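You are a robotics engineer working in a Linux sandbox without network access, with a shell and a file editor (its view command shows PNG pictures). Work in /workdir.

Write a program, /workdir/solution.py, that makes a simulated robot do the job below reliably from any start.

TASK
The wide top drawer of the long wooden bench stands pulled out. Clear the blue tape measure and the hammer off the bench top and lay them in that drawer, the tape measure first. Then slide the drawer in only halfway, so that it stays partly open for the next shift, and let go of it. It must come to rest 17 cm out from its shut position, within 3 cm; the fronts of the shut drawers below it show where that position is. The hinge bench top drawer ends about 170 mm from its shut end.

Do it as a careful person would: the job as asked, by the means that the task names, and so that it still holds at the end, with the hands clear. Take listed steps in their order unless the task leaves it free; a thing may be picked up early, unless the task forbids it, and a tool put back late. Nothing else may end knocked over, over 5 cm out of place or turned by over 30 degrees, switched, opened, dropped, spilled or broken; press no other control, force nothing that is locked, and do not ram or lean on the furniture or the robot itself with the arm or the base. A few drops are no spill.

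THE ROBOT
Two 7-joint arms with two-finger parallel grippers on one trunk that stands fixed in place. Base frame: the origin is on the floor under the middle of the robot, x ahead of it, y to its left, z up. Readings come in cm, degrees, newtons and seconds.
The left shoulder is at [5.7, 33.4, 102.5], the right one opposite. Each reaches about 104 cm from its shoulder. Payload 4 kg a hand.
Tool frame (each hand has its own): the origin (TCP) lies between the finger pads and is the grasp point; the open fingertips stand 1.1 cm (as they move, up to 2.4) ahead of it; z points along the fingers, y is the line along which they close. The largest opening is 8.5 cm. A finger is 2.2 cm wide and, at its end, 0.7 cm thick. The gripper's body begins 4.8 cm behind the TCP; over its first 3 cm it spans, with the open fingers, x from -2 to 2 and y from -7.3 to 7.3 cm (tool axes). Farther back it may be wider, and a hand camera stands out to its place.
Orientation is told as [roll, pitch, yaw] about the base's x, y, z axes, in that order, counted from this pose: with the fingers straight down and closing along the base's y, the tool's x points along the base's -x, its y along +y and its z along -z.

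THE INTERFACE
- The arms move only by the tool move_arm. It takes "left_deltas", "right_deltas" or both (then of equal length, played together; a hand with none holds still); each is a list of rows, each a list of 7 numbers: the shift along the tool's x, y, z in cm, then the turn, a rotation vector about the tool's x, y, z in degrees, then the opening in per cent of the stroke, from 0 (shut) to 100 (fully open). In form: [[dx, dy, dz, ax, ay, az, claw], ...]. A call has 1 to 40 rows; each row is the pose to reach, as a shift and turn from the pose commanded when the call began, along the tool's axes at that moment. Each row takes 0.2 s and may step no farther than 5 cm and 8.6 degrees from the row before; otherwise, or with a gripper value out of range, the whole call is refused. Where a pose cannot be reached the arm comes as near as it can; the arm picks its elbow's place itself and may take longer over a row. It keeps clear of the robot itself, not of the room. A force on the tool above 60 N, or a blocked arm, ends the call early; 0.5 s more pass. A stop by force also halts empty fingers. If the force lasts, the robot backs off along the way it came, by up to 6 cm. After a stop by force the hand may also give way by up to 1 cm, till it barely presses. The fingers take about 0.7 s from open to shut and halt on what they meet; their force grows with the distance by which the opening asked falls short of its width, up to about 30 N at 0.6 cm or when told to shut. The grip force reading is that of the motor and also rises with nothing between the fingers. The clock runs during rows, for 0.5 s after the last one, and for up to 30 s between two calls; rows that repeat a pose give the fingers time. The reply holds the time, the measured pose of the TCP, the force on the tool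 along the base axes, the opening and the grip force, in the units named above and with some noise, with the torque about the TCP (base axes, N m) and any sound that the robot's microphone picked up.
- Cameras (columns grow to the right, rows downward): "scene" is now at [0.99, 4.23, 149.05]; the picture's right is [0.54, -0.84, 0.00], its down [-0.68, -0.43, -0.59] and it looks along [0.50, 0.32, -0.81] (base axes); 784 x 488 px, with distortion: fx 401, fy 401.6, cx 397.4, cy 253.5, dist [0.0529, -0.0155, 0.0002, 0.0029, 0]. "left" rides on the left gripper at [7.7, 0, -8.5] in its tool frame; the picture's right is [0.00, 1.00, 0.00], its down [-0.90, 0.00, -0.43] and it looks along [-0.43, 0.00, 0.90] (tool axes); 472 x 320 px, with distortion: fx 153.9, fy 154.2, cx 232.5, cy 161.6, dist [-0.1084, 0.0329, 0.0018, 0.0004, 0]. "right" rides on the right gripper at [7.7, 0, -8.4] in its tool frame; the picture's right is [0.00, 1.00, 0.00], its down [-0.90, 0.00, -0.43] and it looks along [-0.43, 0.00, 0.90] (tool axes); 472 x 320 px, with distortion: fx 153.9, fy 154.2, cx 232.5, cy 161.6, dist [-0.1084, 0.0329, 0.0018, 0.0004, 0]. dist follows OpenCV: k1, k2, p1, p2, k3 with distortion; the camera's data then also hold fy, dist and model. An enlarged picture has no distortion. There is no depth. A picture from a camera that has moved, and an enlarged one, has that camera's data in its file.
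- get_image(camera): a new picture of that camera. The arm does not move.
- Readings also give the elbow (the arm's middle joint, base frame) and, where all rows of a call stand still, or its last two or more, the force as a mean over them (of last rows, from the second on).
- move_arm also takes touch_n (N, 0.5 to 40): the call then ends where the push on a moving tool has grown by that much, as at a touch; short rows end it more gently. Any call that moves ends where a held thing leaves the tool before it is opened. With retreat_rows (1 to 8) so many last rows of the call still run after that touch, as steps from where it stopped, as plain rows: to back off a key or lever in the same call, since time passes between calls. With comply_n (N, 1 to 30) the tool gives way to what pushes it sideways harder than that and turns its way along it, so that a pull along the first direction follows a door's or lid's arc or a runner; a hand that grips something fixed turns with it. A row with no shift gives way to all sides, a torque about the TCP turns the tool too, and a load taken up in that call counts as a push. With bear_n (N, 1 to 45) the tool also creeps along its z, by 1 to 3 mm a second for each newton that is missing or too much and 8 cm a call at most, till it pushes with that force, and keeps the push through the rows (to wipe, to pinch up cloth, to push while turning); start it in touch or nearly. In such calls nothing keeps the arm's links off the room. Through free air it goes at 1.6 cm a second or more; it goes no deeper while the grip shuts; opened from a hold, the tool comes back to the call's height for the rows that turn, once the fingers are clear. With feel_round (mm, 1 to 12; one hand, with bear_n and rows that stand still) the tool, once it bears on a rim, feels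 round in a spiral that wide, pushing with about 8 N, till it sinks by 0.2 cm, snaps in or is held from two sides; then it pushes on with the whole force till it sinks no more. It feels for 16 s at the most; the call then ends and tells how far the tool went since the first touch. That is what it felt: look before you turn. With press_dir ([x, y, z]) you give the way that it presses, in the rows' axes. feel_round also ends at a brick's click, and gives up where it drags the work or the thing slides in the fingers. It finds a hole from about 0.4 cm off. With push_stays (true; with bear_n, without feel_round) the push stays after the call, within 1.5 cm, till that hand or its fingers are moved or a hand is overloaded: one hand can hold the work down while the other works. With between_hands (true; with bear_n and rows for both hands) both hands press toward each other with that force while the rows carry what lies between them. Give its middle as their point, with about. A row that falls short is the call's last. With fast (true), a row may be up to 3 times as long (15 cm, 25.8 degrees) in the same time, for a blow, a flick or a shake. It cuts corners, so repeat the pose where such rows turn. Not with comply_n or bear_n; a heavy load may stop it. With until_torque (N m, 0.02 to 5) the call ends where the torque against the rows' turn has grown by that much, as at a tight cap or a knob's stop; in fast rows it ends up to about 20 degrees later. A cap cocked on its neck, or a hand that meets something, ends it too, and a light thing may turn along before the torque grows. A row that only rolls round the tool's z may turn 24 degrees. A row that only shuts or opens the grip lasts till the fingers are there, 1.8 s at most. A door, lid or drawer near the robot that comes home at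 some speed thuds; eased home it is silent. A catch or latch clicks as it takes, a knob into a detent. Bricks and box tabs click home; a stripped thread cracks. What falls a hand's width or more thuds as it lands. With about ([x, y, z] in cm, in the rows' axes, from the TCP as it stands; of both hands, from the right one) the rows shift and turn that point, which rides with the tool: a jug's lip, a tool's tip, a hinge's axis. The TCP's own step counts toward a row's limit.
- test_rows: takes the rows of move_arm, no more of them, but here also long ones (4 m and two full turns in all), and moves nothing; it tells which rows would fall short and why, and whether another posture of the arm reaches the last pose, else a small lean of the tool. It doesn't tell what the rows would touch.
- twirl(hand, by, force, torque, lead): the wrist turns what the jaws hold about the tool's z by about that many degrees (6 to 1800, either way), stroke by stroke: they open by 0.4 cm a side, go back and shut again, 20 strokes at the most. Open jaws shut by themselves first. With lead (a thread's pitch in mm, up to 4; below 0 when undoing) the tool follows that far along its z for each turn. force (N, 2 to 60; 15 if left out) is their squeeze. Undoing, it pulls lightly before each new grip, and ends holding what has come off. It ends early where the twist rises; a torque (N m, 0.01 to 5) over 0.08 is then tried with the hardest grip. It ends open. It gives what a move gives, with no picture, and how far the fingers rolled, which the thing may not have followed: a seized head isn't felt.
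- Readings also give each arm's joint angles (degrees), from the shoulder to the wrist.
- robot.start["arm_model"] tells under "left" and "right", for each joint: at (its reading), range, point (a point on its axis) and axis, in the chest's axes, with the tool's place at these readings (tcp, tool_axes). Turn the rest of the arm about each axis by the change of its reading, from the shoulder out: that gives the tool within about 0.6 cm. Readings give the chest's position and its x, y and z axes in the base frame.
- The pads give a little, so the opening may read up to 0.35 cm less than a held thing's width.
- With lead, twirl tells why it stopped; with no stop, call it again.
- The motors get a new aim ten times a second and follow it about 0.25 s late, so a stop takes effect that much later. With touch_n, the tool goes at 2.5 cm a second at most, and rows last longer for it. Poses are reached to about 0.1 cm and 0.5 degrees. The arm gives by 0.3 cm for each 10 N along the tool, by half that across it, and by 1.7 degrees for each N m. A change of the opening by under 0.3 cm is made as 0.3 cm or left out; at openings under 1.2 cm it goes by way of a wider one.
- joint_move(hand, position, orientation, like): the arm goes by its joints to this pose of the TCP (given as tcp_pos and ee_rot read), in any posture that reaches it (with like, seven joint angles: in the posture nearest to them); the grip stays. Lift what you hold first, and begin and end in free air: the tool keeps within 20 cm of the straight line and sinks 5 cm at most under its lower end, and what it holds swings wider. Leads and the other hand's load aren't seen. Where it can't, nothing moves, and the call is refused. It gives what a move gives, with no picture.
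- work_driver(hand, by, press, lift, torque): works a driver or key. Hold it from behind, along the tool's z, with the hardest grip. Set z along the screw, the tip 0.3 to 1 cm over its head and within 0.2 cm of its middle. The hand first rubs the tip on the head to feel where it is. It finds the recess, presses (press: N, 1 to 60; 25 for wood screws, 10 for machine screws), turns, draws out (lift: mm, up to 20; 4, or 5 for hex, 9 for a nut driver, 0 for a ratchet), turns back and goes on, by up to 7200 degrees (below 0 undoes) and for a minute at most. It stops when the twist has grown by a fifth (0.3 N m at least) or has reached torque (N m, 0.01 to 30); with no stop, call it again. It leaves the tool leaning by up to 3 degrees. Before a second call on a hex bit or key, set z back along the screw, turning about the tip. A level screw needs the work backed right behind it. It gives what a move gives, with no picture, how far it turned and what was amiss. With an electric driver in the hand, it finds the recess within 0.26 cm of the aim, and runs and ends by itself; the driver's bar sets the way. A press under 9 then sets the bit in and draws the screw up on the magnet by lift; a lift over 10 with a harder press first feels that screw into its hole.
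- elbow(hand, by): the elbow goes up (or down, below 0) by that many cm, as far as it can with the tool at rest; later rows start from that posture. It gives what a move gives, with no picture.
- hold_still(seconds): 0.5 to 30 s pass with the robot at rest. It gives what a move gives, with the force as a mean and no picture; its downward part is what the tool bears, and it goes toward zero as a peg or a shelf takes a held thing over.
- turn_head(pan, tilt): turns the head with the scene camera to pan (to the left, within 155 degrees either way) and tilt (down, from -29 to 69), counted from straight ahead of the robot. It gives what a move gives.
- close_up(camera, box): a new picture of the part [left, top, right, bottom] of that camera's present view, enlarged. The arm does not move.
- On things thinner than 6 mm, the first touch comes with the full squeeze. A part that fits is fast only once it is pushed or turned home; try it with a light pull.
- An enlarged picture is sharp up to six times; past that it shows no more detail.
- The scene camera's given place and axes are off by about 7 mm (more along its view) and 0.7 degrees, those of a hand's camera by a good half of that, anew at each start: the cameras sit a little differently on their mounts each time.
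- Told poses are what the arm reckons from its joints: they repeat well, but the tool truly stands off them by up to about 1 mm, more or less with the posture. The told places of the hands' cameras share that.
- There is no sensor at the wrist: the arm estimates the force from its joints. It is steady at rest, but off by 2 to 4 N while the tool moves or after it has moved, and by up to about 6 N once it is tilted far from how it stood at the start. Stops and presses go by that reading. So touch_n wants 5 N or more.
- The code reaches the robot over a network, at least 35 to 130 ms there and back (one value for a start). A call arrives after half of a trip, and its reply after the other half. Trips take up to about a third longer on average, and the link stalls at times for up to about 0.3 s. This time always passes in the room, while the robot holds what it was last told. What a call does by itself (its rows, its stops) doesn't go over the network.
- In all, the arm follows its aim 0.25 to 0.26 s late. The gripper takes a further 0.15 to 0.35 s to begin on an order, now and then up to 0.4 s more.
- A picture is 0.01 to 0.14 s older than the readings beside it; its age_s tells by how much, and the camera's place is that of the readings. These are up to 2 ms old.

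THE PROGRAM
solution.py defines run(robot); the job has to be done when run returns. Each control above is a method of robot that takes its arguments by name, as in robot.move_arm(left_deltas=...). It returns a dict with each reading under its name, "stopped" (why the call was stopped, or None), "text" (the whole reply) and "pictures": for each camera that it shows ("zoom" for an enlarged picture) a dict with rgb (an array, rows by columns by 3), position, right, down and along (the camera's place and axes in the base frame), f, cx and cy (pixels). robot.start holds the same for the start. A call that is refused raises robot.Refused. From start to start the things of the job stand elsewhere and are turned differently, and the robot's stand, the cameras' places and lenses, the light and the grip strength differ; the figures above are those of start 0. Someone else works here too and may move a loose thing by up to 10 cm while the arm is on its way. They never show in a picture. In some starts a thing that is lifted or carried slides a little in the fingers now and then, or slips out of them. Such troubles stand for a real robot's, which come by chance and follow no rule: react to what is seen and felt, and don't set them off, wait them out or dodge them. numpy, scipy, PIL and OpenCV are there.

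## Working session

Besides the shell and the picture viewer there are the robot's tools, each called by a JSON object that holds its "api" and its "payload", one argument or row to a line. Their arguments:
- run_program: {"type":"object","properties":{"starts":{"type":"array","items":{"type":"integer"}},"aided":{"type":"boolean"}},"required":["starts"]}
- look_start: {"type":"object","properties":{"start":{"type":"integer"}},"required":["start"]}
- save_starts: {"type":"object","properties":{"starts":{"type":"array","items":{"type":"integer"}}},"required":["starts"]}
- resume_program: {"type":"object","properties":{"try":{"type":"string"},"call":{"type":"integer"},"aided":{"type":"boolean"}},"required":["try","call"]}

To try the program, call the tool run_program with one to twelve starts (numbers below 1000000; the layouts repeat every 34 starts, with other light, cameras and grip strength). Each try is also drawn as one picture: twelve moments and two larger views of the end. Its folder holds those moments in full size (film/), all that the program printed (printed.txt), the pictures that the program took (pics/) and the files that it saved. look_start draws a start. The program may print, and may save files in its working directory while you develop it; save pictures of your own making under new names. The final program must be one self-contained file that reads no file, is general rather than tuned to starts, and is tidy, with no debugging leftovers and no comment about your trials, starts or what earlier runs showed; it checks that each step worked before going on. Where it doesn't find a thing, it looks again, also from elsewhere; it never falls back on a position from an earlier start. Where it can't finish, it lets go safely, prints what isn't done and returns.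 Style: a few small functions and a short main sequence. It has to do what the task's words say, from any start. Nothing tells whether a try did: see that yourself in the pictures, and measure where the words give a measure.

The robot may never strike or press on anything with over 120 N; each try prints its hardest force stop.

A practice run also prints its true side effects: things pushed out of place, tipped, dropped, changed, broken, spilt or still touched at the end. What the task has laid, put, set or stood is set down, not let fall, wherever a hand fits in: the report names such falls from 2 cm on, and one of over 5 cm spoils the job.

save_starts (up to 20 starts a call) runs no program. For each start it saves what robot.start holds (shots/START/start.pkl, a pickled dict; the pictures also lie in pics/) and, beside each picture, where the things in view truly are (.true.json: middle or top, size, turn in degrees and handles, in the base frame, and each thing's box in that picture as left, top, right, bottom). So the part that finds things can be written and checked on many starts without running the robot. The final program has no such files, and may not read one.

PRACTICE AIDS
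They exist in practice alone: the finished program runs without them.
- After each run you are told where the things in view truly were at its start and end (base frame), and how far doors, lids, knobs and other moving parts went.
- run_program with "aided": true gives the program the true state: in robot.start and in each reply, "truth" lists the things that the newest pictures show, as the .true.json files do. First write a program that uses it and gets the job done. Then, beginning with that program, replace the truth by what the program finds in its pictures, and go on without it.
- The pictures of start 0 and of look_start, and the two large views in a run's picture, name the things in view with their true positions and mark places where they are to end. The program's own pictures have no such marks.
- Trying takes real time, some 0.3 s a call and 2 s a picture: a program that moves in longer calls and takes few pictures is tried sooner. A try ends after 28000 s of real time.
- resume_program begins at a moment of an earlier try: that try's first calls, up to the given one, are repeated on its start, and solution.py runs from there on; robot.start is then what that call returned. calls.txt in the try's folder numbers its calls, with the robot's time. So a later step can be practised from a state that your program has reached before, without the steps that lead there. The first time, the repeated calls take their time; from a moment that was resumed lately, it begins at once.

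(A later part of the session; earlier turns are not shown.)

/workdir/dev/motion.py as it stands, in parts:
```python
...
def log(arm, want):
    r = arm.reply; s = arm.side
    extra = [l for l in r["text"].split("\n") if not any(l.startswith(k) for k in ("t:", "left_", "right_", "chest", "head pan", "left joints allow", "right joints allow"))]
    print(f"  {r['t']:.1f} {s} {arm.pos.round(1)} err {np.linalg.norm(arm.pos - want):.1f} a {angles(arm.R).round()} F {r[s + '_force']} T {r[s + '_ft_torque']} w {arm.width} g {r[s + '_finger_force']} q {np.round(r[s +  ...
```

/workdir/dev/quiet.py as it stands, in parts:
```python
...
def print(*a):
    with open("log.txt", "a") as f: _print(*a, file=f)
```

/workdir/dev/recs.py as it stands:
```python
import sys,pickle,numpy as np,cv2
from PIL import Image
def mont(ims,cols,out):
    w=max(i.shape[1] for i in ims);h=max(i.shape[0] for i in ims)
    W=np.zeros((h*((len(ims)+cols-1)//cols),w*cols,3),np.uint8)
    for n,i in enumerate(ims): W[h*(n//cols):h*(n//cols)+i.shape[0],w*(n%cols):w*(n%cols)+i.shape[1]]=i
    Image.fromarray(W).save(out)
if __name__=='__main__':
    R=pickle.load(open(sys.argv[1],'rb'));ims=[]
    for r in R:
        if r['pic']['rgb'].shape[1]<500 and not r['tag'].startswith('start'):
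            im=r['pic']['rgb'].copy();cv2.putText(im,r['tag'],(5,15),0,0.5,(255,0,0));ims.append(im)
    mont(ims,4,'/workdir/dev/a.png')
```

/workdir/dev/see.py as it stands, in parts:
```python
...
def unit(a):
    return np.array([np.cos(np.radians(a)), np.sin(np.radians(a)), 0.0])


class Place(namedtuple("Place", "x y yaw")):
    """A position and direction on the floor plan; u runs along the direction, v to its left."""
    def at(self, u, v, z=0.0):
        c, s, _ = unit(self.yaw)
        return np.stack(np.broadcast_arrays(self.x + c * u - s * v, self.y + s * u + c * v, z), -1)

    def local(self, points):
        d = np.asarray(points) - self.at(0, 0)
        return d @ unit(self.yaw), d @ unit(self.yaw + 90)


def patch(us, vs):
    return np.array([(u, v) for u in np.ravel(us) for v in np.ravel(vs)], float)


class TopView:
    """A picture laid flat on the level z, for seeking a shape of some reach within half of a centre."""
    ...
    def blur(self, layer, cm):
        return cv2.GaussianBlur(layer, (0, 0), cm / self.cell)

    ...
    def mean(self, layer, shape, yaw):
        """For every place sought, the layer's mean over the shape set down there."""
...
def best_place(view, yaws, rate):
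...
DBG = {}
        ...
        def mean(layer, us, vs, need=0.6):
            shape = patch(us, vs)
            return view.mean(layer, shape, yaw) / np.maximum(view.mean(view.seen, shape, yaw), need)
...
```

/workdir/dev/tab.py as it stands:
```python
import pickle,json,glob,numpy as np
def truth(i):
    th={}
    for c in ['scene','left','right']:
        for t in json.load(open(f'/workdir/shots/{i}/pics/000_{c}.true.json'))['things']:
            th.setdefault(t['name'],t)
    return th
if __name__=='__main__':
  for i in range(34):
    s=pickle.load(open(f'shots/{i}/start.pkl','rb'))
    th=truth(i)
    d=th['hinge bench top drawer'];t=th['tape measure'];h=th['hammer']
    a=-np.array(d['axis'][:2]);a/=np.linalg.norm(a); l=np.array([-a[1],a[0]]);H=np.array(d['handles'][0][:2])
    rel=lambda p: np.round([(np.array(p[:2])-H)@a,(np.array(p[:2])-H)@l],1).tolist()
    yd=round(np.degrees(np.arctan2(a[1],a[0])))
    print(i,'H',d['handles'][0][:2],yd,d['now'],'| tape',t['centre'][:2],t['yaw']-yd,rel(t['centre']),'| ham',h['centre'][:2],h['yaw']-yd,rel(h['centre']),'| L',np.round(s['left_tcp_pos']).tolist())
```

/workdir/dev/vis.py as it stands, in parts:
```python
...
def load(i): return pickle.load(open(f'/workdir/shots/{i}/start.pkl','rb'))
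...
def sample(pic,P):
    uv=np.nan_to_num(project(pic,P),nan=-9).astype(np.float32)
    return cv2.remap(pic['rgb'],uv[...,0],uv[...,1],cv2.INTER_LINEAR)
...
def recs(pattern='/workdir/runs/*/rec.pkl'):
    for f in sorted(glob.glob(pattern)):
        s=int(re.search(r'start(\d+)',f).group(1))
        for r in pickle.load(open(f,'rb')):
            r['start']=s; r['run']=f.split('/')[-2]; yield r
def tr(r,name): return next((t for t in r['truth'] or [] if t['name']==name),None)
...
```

View /workdir/dev/a.png

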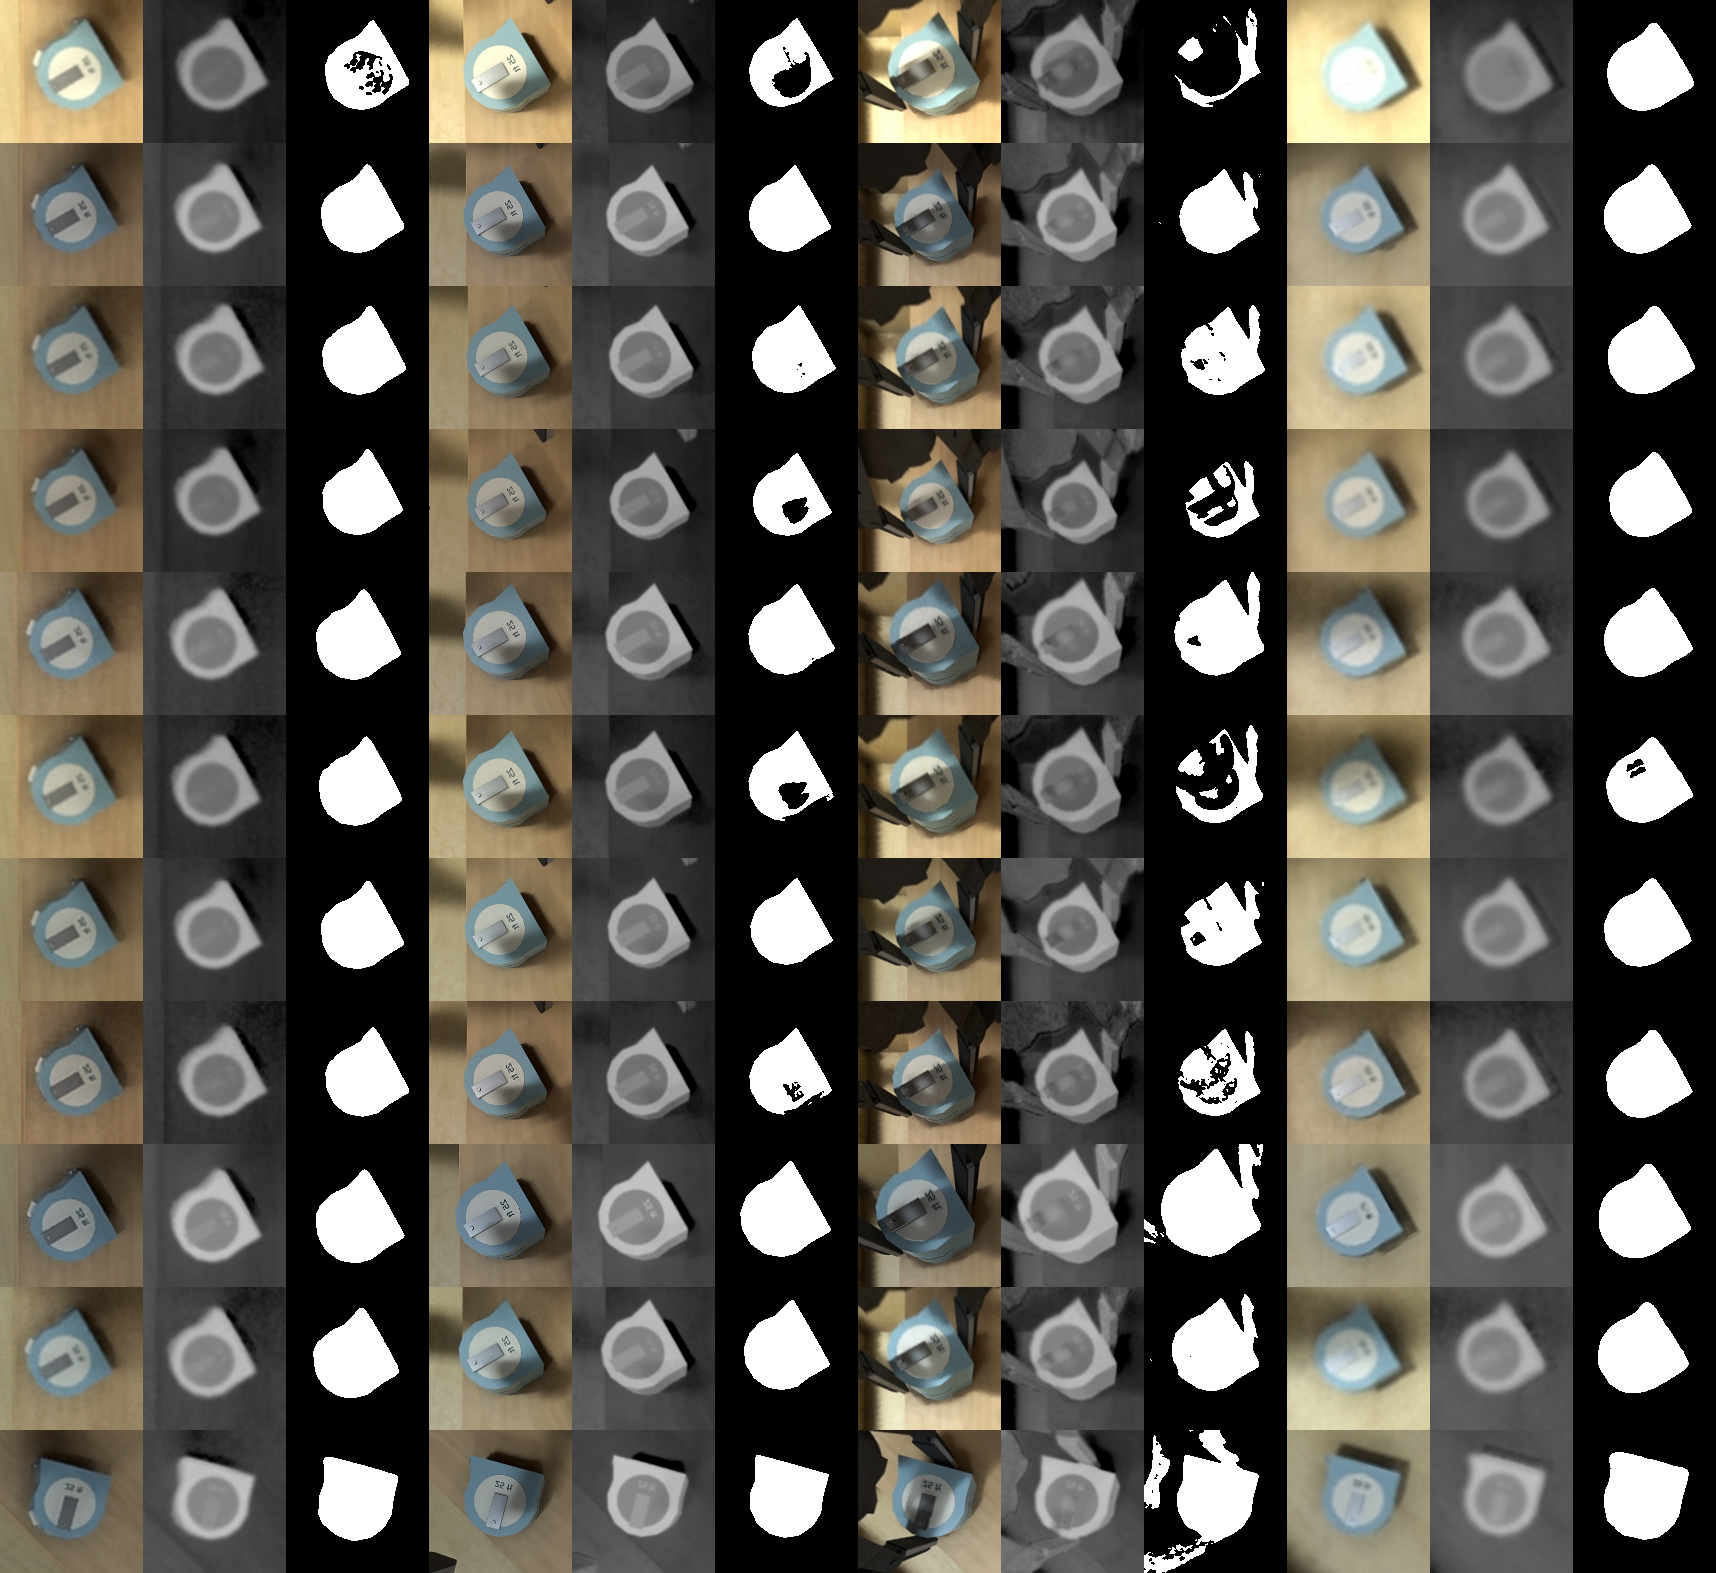

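```bash
cd /workdir/dev; cat >> see.py <<'E'


def tape_outline(grow):
    """The case round its middle: a half circle, and a flat base on the side of +v."""
    r = 3.55 + grow
    arc = [r * unit(a)[:2] for a in range(180, 361, 12)]
    return np.vstack([arc, patch((-r, r), (0.9, 1.8, 2.7)), patch(np.linspace(-r, r, 11), r)])


def match_tape(pic, centre, half, cell, yaws, level):
    view, below = (TopView(pic, centre, half, 6, cell, level + z) for z in (3.3, 0.3))
    blue, low = (v.seen * np.clip(v.blur(np.log((v.rgb[..., 2] + 10) / (v.rgb[..., 0] + 10)), 0.15) * 2 + 0.6, 0, 1) for v in (view, below))
    footprint = np.minimum(blue, low)

    def rate(yaw):
        return view.mean(blue, tape_outline(-0.35), yaw) - view.mean(footprint, tape_outline(0.35), yaw)
    DBG['rate'] = rate; DBG['view'] = view
    return best_place(view, yaws, rate)
E
cat > t_tape.py <<'E'
from vis import *
import see, time, sys
from see import *
from multiprocessing import Pool
cv2.setNumThreads(1)
R=[r for r in recs() if r['tag'] in sys.argv[1].split(',')]
def one(r):
    t=tr(r,'tape measure'); pic=r['pic']
    if not t or t['centre'][2]>95: return
    if pic['rgb'].shape[1]<500: pic['jaws']=8.5
    lev=90 if t['centre'][2]>85 else 73.2
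    head=np.array(t['centre'])
    t0=time.time()
    c=pic['position']+15*unit(0) if 'survey' in r['tag'] else pic['position']
    yaws=range(0,360,10)
    s,p=match_tape(pic,c,42 if 'survey' in r['tag'] else 30,0.3,yaws,lev)
    v=DBG['view']; far=np.linalg.norm(v.points[...,:2]-head[:2],axis=-1)>7
    s2,p2=best_place(v,yaws,lambda y:DBG['rate'](y)*far)
    s1,p=match_tape(pic,p,1,0.1,p.yaw+np.arange(-10,11,2),lev)
    dt=time.time()-t0
    P=Place(head[0],head[1],t['yaw'])
    return f"{r['start']:3d} {r['tag'][:8]:8s} {s:.2f} {s1:.2f} {np.round(P.local(p.at(0,0)),2)} {(p.yaw-t['yaw']+180)%360-180:.0f} | 2nd {s2:.2f} {np.round(P.local(p2.at(0,0)))} {dt:.1f}s"
with Pool(2) as pool:
    for o in pool.map(one,R):
        if o: print(o)
E
export OMP_NUM_THREADS=1; time python t_tape.py "survey_zoom,hoverzoom_tape measure,hover_tape measure,laidtop_tape measure,down_tape measure" | sort -k2,2 -s
```

```text
  0 down_tap 0.53 0.63 [-0.11 -0.5 ] 4 | 2nd 0.15 [-6. -4.] 0.1s
  1 down_tap 0.68 0.69 [-0.5  -0.54] 6 | 2nd 0.27 [  2. -20.] 0.1s
 13 down_tap 0.67 0.67 [-0.15  0.3 ] 60 | 2nd 0.23 [  3. -21.] 0.1s
 15 down_tap 0.51 0.51 [-0.98  0.32] 50 | 2nd 0.17 [  0. -19.] 0.1s
  2 down_tap 0.58 0.61 [-0.08  0.56] -90 | 2nd 0.18 [  4. -21.] 0.1s
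 24 down_tap 0.55 0.63 [-0.13 -0.49] 6 | 2nd 0.17 [  3. -21.] 0.1s
 26 down_tap 0.72 0.74 [-0.38 -0.26] 2 | 2nd 0.13 [-6.  3.] 0.1s
 28 down_tap 0.70 0.72 [-0.73 -0.58] 2 | 2nd 0.24 [  2. -20.] 0.1s
  3 down_tap 0.63 0.66 [-0.12 -0.54] -88 | 2nd 0.15 [  4. -22.] 0.1s
 33 down_tap 0.62 0.65 [-0.08  0.51] -90 | 2nd 0.18 [  4. -21.] 0.1s
  9 down_tap 0.68 0.79 [-0.26 -0.25] 3 | 2nd 0.11 [-8. -8.] 0.1s
  0 hover_ta 0.75 0.77 [-0.05 -0.13] 0 | 2nd 0.36 [ 8. 30.] 0.1s
  1 hover_ta 0.92 0.96 [-0.21 -0.31] -2 | 2nd 0.47 [ 5. 29.] 0.1s
 13 hover_ta 0.92 0.95 [-0.13  0.14] -2 | 2nd 0.36 [ 4. 28.] 0.1s
 15 hover_ta 0.70 0.72 [-0.3  -0.04] 0 | 2nd 0.35 [  5. -28.] 0.1s
  2 hover_ta 0.92 0.94 [0.49 0.26] 0 | 2nd 0.38 [  5. -28.] 0.1s
 24 hover_ta 0.89 0.91 [ 0.01 -0.02] -2 | 2nd 0.32 [  4. -28.] 0.1s
 26 hover_ta 0.94 0.95 [0.04 0.11] -2 | 2nd 0.47 [ 4. 28.] 0.1s
 28 hover_ta 0.92 0.93 [-0.74 -0.44] -2 | 2nd 0.39 [  5. -28.] 0.1s
  3 hover_ta 0.67 0.68 [ 0.28 -0.61] 0 | 2nd 0.49 [ 8. 30.] 0.1s
 33 hover_ta 0.88 0.92 [ 0.73 -0.18] 0 | 2nd 0.50 [ 7. 30.] 0.1s
  9 hover_ta 0.84 0.90 [0.1  0.11] 1 | 2nd 0.59 [  9. -29.] 0.1s
  0 hoverzoo 0.84 0.86 [-0.05 -0.12] -2 | 2nd 0.13 [7. 2.] 0.1s
  1 hoverzoo 0.96 0.99 [-0.09 -0.34] 0 | 2nd 0.11 [-7.  3.] 0.1s
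 13 hoverzoo 0.97 0.99 [-0.04  0.19] 0 | 2nd 0.12 [7. 3.] 0.1s
 15 hoverzoo 0.78 0.79 [-0.29 -0.04] 0 | 2nd 0.09 [5. 5.] 0.1s
  2 hoverzoo 0.95 0.99 [0.49 0.26] -2 | 2nd 0.13 [7. 1.] 0.1s
 24 hoverzoo 0.93 0.96 [0.11 0.04] -2 | 2nd 0.13 [7. 2.] 0.1s
 26 hoverzoo 0.95 0.98 [ 0.   -0.02] 0 | 2nd 0.10 [7. 2.] 0.1s
 28 hoverzoo 0.94 0.98 [-0.59 -0.47] 0 | 2nd 0.11 [-7. -0.] 0.1s
  3 hoverzoo 0.73 0.76 [ 0.19 -0.67] 0 | 2nd 0.13 [-0. -7.] 0.1s
 33 hoverzoo 0.95 0.97 [ 0.71 -0.18] -2 | 2nd 0.13 [7. 0.] 0.1s
  9 hoverzoo 0.91 0.94 [0.1  0.09] -3 | 2nd 0.11 [-3. -7.] 0.1s
  0 laidtop_ 0.63 0.65 [-0.28  0.03] -2 | 2nd 0.20 [  6. -27.] 0.1s
  1 laidtop_ 0.79 0.80 [-0.08 -0.18] 0 | 2nd 0.46 [ 32. -12.] 0.1s
 13 laidtop_ 0.72 0.74 [-0.1   0.16] 0 | 2nd 0.30 [ 33. -11.] 0.1s
 15 laidtop_ 0.69 0.74 [-0.13 -0.01] 0 | 2nd 0.22 [30. -3.] 0.1s
  2 laidtop_ 0.77 0.79 [0.39 0.2 ] -2 | 2nd 0.37 [  8. -25.] 0.1s
 24 laidtop_ 0.69 0.72 [ 0.   -0.06] -2 | 2nd 0.27 [  7. -26.] 0.1s
 26 laidtop_ 0.77 0.79 [ 0.05 -0.09] 0 | 2nd 0.21 [30. -5.] 0.1s
 28 laidtop_ 0.78 0.81 [-0.72 -0.44] 0 | 2nd 0.40 [ 32. -12.] 0.1s
  3 laidtop_ 0.60 0.61 [ 0.03 -0.42] 0 | 2nd 0.39 [ 33. -11.] 0.1s
 33 laidtop_ 0.71 0.71 [ 0.72 -0.17] -2 | 2nd 0.39 [  8. -25.] 0.1s
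  9 laidtop_ 0.61 0.65 [0.14 0.44] -3 | 2nd 0.33 [23. 10.] 0.1s
  0 survey_z 0.80 0.86 [-0.21  0.24] 0 | 2nd 0.35 [ 6. 34.] 0.2s
  0 survey_z 0.60 0.65 [-0.22 -0.08] -6 | 2nd 0.29 [-77.  33.] 0.2s
  1 survey_z 0.95 0.99 [-0.03 -0.15] -2 | 2nd 0.53 [-30.  21.] 0.2s
  1 survey_z 0.85 0.88 [-0.47  0.2 ] -2 | 2nd 0.42 [-75.  31.] 0.2s
 13 survey_z 0.91 0.97 [-0.04  0.08] 0 | 2nd 0.45 [-30.  21.] 0.2s
 13 survey_z 0.80 0.80 [-0.28  0.33] -6 | 2nd 0.37 [-72.  33.] 0.2s
 15 survey_z 0.83 0.87 [0.28 0.02] 0 | 2nd 0.37 [-29.  21.] 0.2s
 15 survey_z 0.78 0.82 [-0.5   0.41] -4 | 2nd 0.35 [-75.  30.] 0.2s
  2 survey_z 0.93 0.97 [ 0.33 -0.33] 0 | 2nd 0.52 [-30.  21.] 0.2s
  2 survey_z 0.67 0.71 [ 0.28 -0.28] -2 | 2nd 0.37 [-16.  56.] 0.2s
 24 survey_z 0.89 0.94 [-0.   -0.36] 0 | 2nd 0.40 [-30.  21.] 0.2s
 24 survey_z 0.73 0.74 [ 0.06 -0.27] -4 | 2nd 0.32 [-77.  27.] 0.2s
 26 survey_z 0.95 0.99 [-0.12 -0.24] 0 | 2nd 0.49 [-30.  21.] 0.2s
 26 survey_z 0.72 0.79 [-0.68  0.14] -6 | 2nd 0.41 [-75.  31.] 0.2s
 28 survey_z 0.94 0.98 [-0.77 -0.01] -2 | 2nd 0.38 [-31.  21.] 0.2s
 28 survey_z 0.86 0.88 [-0.75  0.1 ] 0 | 2nd 0.32 [-17.  58.] 0.2s
  3 survey_z 0.78 0.83 [-0.68 -0.67] 0 | 2nd 0.54 [-31.  20.] 0.2s
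  3 survey_z 0.61 0.64 [-0.87 -0.24] -150 | 2nd 0.46 [-12.  59.] 0.2s
 33 survey_z 0.86 0.92 [ 0.16 -0.62] 0 | 2nd 0.60 [-30.  21.] 0.2s
 33 survey_z 0.63 0.68 [-0.13 -0.45] -2 | 2nd 0.42 [-75.  30.] 0.2s
  9 survey_z 0.83 0.89 [ 0.18 -0.14] -1 | 2nd 0.63 [-30.  21.] 0.2s
  9 survey_z 0.66 0.68 [0.19 0.08] -3 | 2nd 0.39 [-68.  19.] 0.2s
real	0m4.695s
user	0m8.077s
sys	0m0.278s
```

```bash
cd /workdir/dev; cat > t_cal.py <<'E'
from vis import *
from see import *
from collections import defaultdict
from scipy.spatial.transform import Rotation as Rot
def skew(pic):
    ys=np.arange(0.12,0.36,0.005); xs=np.arange(-0.8,0.8001,0.002)
    d=pic['along']+xs[None,:,None]*pic['right']+ys[:,None,None]*pic['down']
    rgb=sample(pic,pic['position']+10*d).astype(np.float32)
    g=np.gradient(cv2.GaussianBlur(np.log(rgb[...,0]+25),(0,0),1),axis=1)
    a=np.tanh(g*20)
    sh=np.arange(-130,131)
    sc=np.array([-(a*np.roll(a[:,::-1],s,1)).sum() for s in sh])
    return sh[sc.argmax()]*0.001*11.0, sc.max()/a.shape[0]
out=defaultdict(list)
for r in recs():
    if r['tag'] in('start_left','survey','hover_tape measure','hover_hammer','laidtop_tape measure','laidtop_hammer','drawer','end'):
        s,q=skew(r['pic']); out[r['start']].append(f"{r['tag'][:7]}{s:6.2f}/{q:2.0f}")
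    if r['tag']=='hoverzoom_tape measure':
        t=tr(r,'tape measure');pic=r['pic']
        s1,p=match_tape(pic,t['centre'],1.2,0.06,t['yaw']+np.arange(-4,5,2),90)
        out[r['start']].append(f"ERR {(p.at(0,0,t['centre'][2])-t['centre'])@pic['right']:.2f}")
for k,v in out.items(): print(k,' '.join(v))
E
python t_cal.py
```

```text
0 start_l -0.14/33 survey -0.11/33 hover_t -0.11/31 ERR -0.08 laidtop -0.11/23 survey -0.12/34 hover_h -0.13/37 laidtop -0.13/20 drawer -0.12/28 end -0.11/26
1 start_l -0.18/46 survey -0.18/40 hover_t -0.18/33 ERR -0.28 laidtop -0.18/33 survey -0.18/40 hover_h -0.16/54 laidtop -0.18/36 drawer -0.18/30 end -0.16/33
13 start_l  0.10/46 survey  0.10/41 hover_t  0.10/35 ERR 0.13 laidtop  0.10/31 survey  0.10/41 hover_h  0.10/35 laidtop  0.11/39 drawer  0.11/32 end  0.11/34
15 start_l  0.02/44 survey  0.03/45 hover_t  0.03/41 ERR -0.07 laidtop  0.03/25 survey  0.03/44 hover_h  0.03/45
2 start_l  0.28/30 survey  0.29/25 hover_t  0.29/15 ERR 0.20 laidtop  0.31/20 survey  0.29/25 hover_h  0.28/27 laidtop -0.12/22 drawer  0.30/20 end  0.28/16
24 start_l  0.02/39 survey  0.03/32 hover_t  0.02/22 ERR 0.06 laidtop  0.02/21 survey  0.03/31 hover_h  0.03/33 laidtop -0.73/27 drawer  0.03/27 end  0.03/22
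26 start_l -0.18/38 survey -0.16/38 hover_t -0.16/37 ERR -0.08 laidtop -0.16/21 survey -0.16/37 hover_h -0.16/42 laidtop -0.18/35 drawer -0.16/30 end -0.18/30
28 start_l -0.45/31 survey -0.42/30 hover_t -0.43/23 ERR -0.49 laidtop -0.46/24 survey -0.42/30 hover_h -0.43/33 laidtop -0.48/16 drawer -0.45/22 end -0.42/22
3 start_l -0.55/20 survey -0.53/16 hover_t -0.55/11 ERR -0.66 laidtop -0.56/17 survey -0.53/16 hover_h -0.54/19 laidtop -0.56/13 drawer -0.54/13 end -0.52/14
33 start_l -0.11/33 survey -0.10/27 hover_t -0.10/12 ERR -0.20 laidtop -0.10/17 survey -0.10/28 hover_h -0.10/39 laidtop -0.11/21 drawer -0.11/21 end -0.10/18
9 start_l -0.40/27 survey  0.10/39 hover_t  0.10/36 ERR 0.04 laidtop  0.10/33 survey  0.10/39 hover_h  0.10/47
```

```bash
cd /workdir/dev; cat > t_cal2.py <<'E'
from vis import *
from see import *
from collections import defaultdict
import os
def curve(pic):
    top=int(pic['cy']+0.12*pic['f'])
    dark=np.exp(-pic['rgb'][top:top+35,:,0].astype(float)/60)
    slope=np.gradient(cv2.GaussianBlur(dark,(0,0),0.8),axis=1)
    first=int(2*pic['cx'])-40
    m=-sum(np.convolve(r,r) for r in slope)[first:first+81]
    return m,(pic['cx']-(first+np.arange(81))/2)/pic['f']*12
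def ev(pic):
    m,s=curve(pic);k=m.argmax()
    return s[k],m[k],m[abs(np.arange(81)-k)>6].max()/m[k]
rows=[]
for d in sorted(map(int,os.listdir('/workdir/shots'))):
    st=load(d)
    for c in('left','right'): rows.append((d,c,*ev(st['pictures'][c]),st[c+'_gripper_width']))
a=np.array([r[2:] for r in rows]);print(a[:,0].std(),abs(a[:,0]).max(),a[:,3].min(),np.percentile(a[:,2],[50,90,99,100]))
for r in sorted(rows,key=lambda r:-r[4])[:10]: print(r[:2],np.round(r[2:],2))
out=defaultdict(list)
for r in recs():
    if r['tag'] in('start_left','survey','hover_tape measure','laidtop_hammer','drawer'):
        s,m,q=ev(r['pic']); out[r['start']].append(f"{r['tag'][:7]}{s:6.2f}/{q:.2f}")
    if r['tag']=='hoverzoom_tape measure':
        t=tr(r,'tape measure');pic=r['pic']
        s1,p=match_tape(pic,t['centre'],1.2,0.06,t['yaw']+np.arange(-4,5,2),90)
        out[r['start']].append(f"ERR {-(p.at(0,0,t['centre'][2])-t['centre'])@pic['right']:.2f}")
for k,v in out.items(): print(k,' '.join(v))
E
python t_cal2.py
```

```text
0.23561280758803968 0.8187134502923976 8.5 [0.18298602 0.30895683 0.5141234  0.58366631]
(77, 'left') [0.27 4.15 0.58 8.51]
(9, 'left') [0.39 4.57 0.55 8.51]
(179, 'left') [-0.31  4.69  0.48  8.53]
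(29, 'right') [-0.04  4.22  0.46  8.51]
(41, 'right') [0.08 4.11 0.44 8.5 ]
(111, 'left') [0.16 4.45 0.42 8.51]
(34, 'right') [-0.04  3.86  0.42  8.5 ]
(33, 'right') [0.12 5.6  0.4  8.53]
(49, 'right') [-0.04  3.46  0.39  8.5 ]
(65, 'right') [0.12 5.41 0.39 8.51]
0 start_l  0.12/0.27 survey  0.12/0.19 hover_t  0.12/0.14 ERR 0.08 survey  0.12/0.13 laidtop  0.16/0.54 drawer  0.12/0.16
1 start_l  0.19/0.17 survey  0.16/0.15 hover_t  0.19/0.18 ERR 0.28 survey  0.19/0.14 laidtop  0.19/0.29 drawer  0.19/0.24
13 start_l -0.12/0.26 survey -0.12/0.19 hover_t -0.12/0.26 ERR -0.13 survey -0.12/0.16 laidtop -0.12/0.20 drawer -0.12/0.17
15 start_l -0.04/0.25 survey -0.04/0.13 hover_t -0.04/0.21 ERR 0.07 survey -0.04/0.12
2 start_l -0.27/0.09 survey -0.31/0.16 hover_t -0.31/0.45 ERR -0.20 survey -0.31/0.16 laidtop -0.90/0.65 drawer -0.31/0.31
24 start_l -0.04/0.11 survey -0.04/0.11 hover_t -0.04/0.24 ERR -0.06 survey -0.04/0.08 laidtop -0.39/0.99 drawer -0.04/0.15
26 start_l  0.19/0.15 survey  0.16/0.14 hover_t  0.16/0.14 ERR 0.08 survey  0.16/0.17 laidtop  0.19/0.33 drawer  0.16/0.19
28 start_l  0.47/0.23 survey  0.43/0.16 hover_t  0.43/0.19 ERR 0.49 survey  0.43/0.18 laidtop  0.47/0.41 drawer  0.47/0.42
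3 start_l  0.55/0.23 survey  0.51/0.13 hover_t  0.51/0.43 ERR 0.66 survey  0.51/0.12 laidtop  0.55/0.35 drawer  0.55/0.23
33 start_l  0.12/0.18 survey  0.12/0.20 hover_t  0.12/0.41 ERR 0.20 survey  0.12/0.22 laidtop  0.12/0.62 drawer  0.12/0.12
9 start_l  0.39/0.55 survey -0.12/0.11 hover_t -0.12/0.15 ERR -0.04 survey -0.12/0.10
```

```bash
cd /workdir/dev; python - <<'E'
from vis import *
from recs import mont
ims=[]
for r in recs():
    if r['tag']=='parked' and r['start'] in (0,9,28,33): ims.append(r['pic']['rgb'])
    if r['tag']=='start_scene' and r['start'] in (0,9,28,33): ims.append(r['pic']['rgb'])
mont(ims,2,'a.png')
ims=[]
for r in recs():
    if r['tag'] in('start_left','drawer','handle','end') and r['start'] in (0,1,28,33): ims.append(r['pic']['rgb'])
mont(ims,4,'b.png')
E
```

```text
(no output)
```

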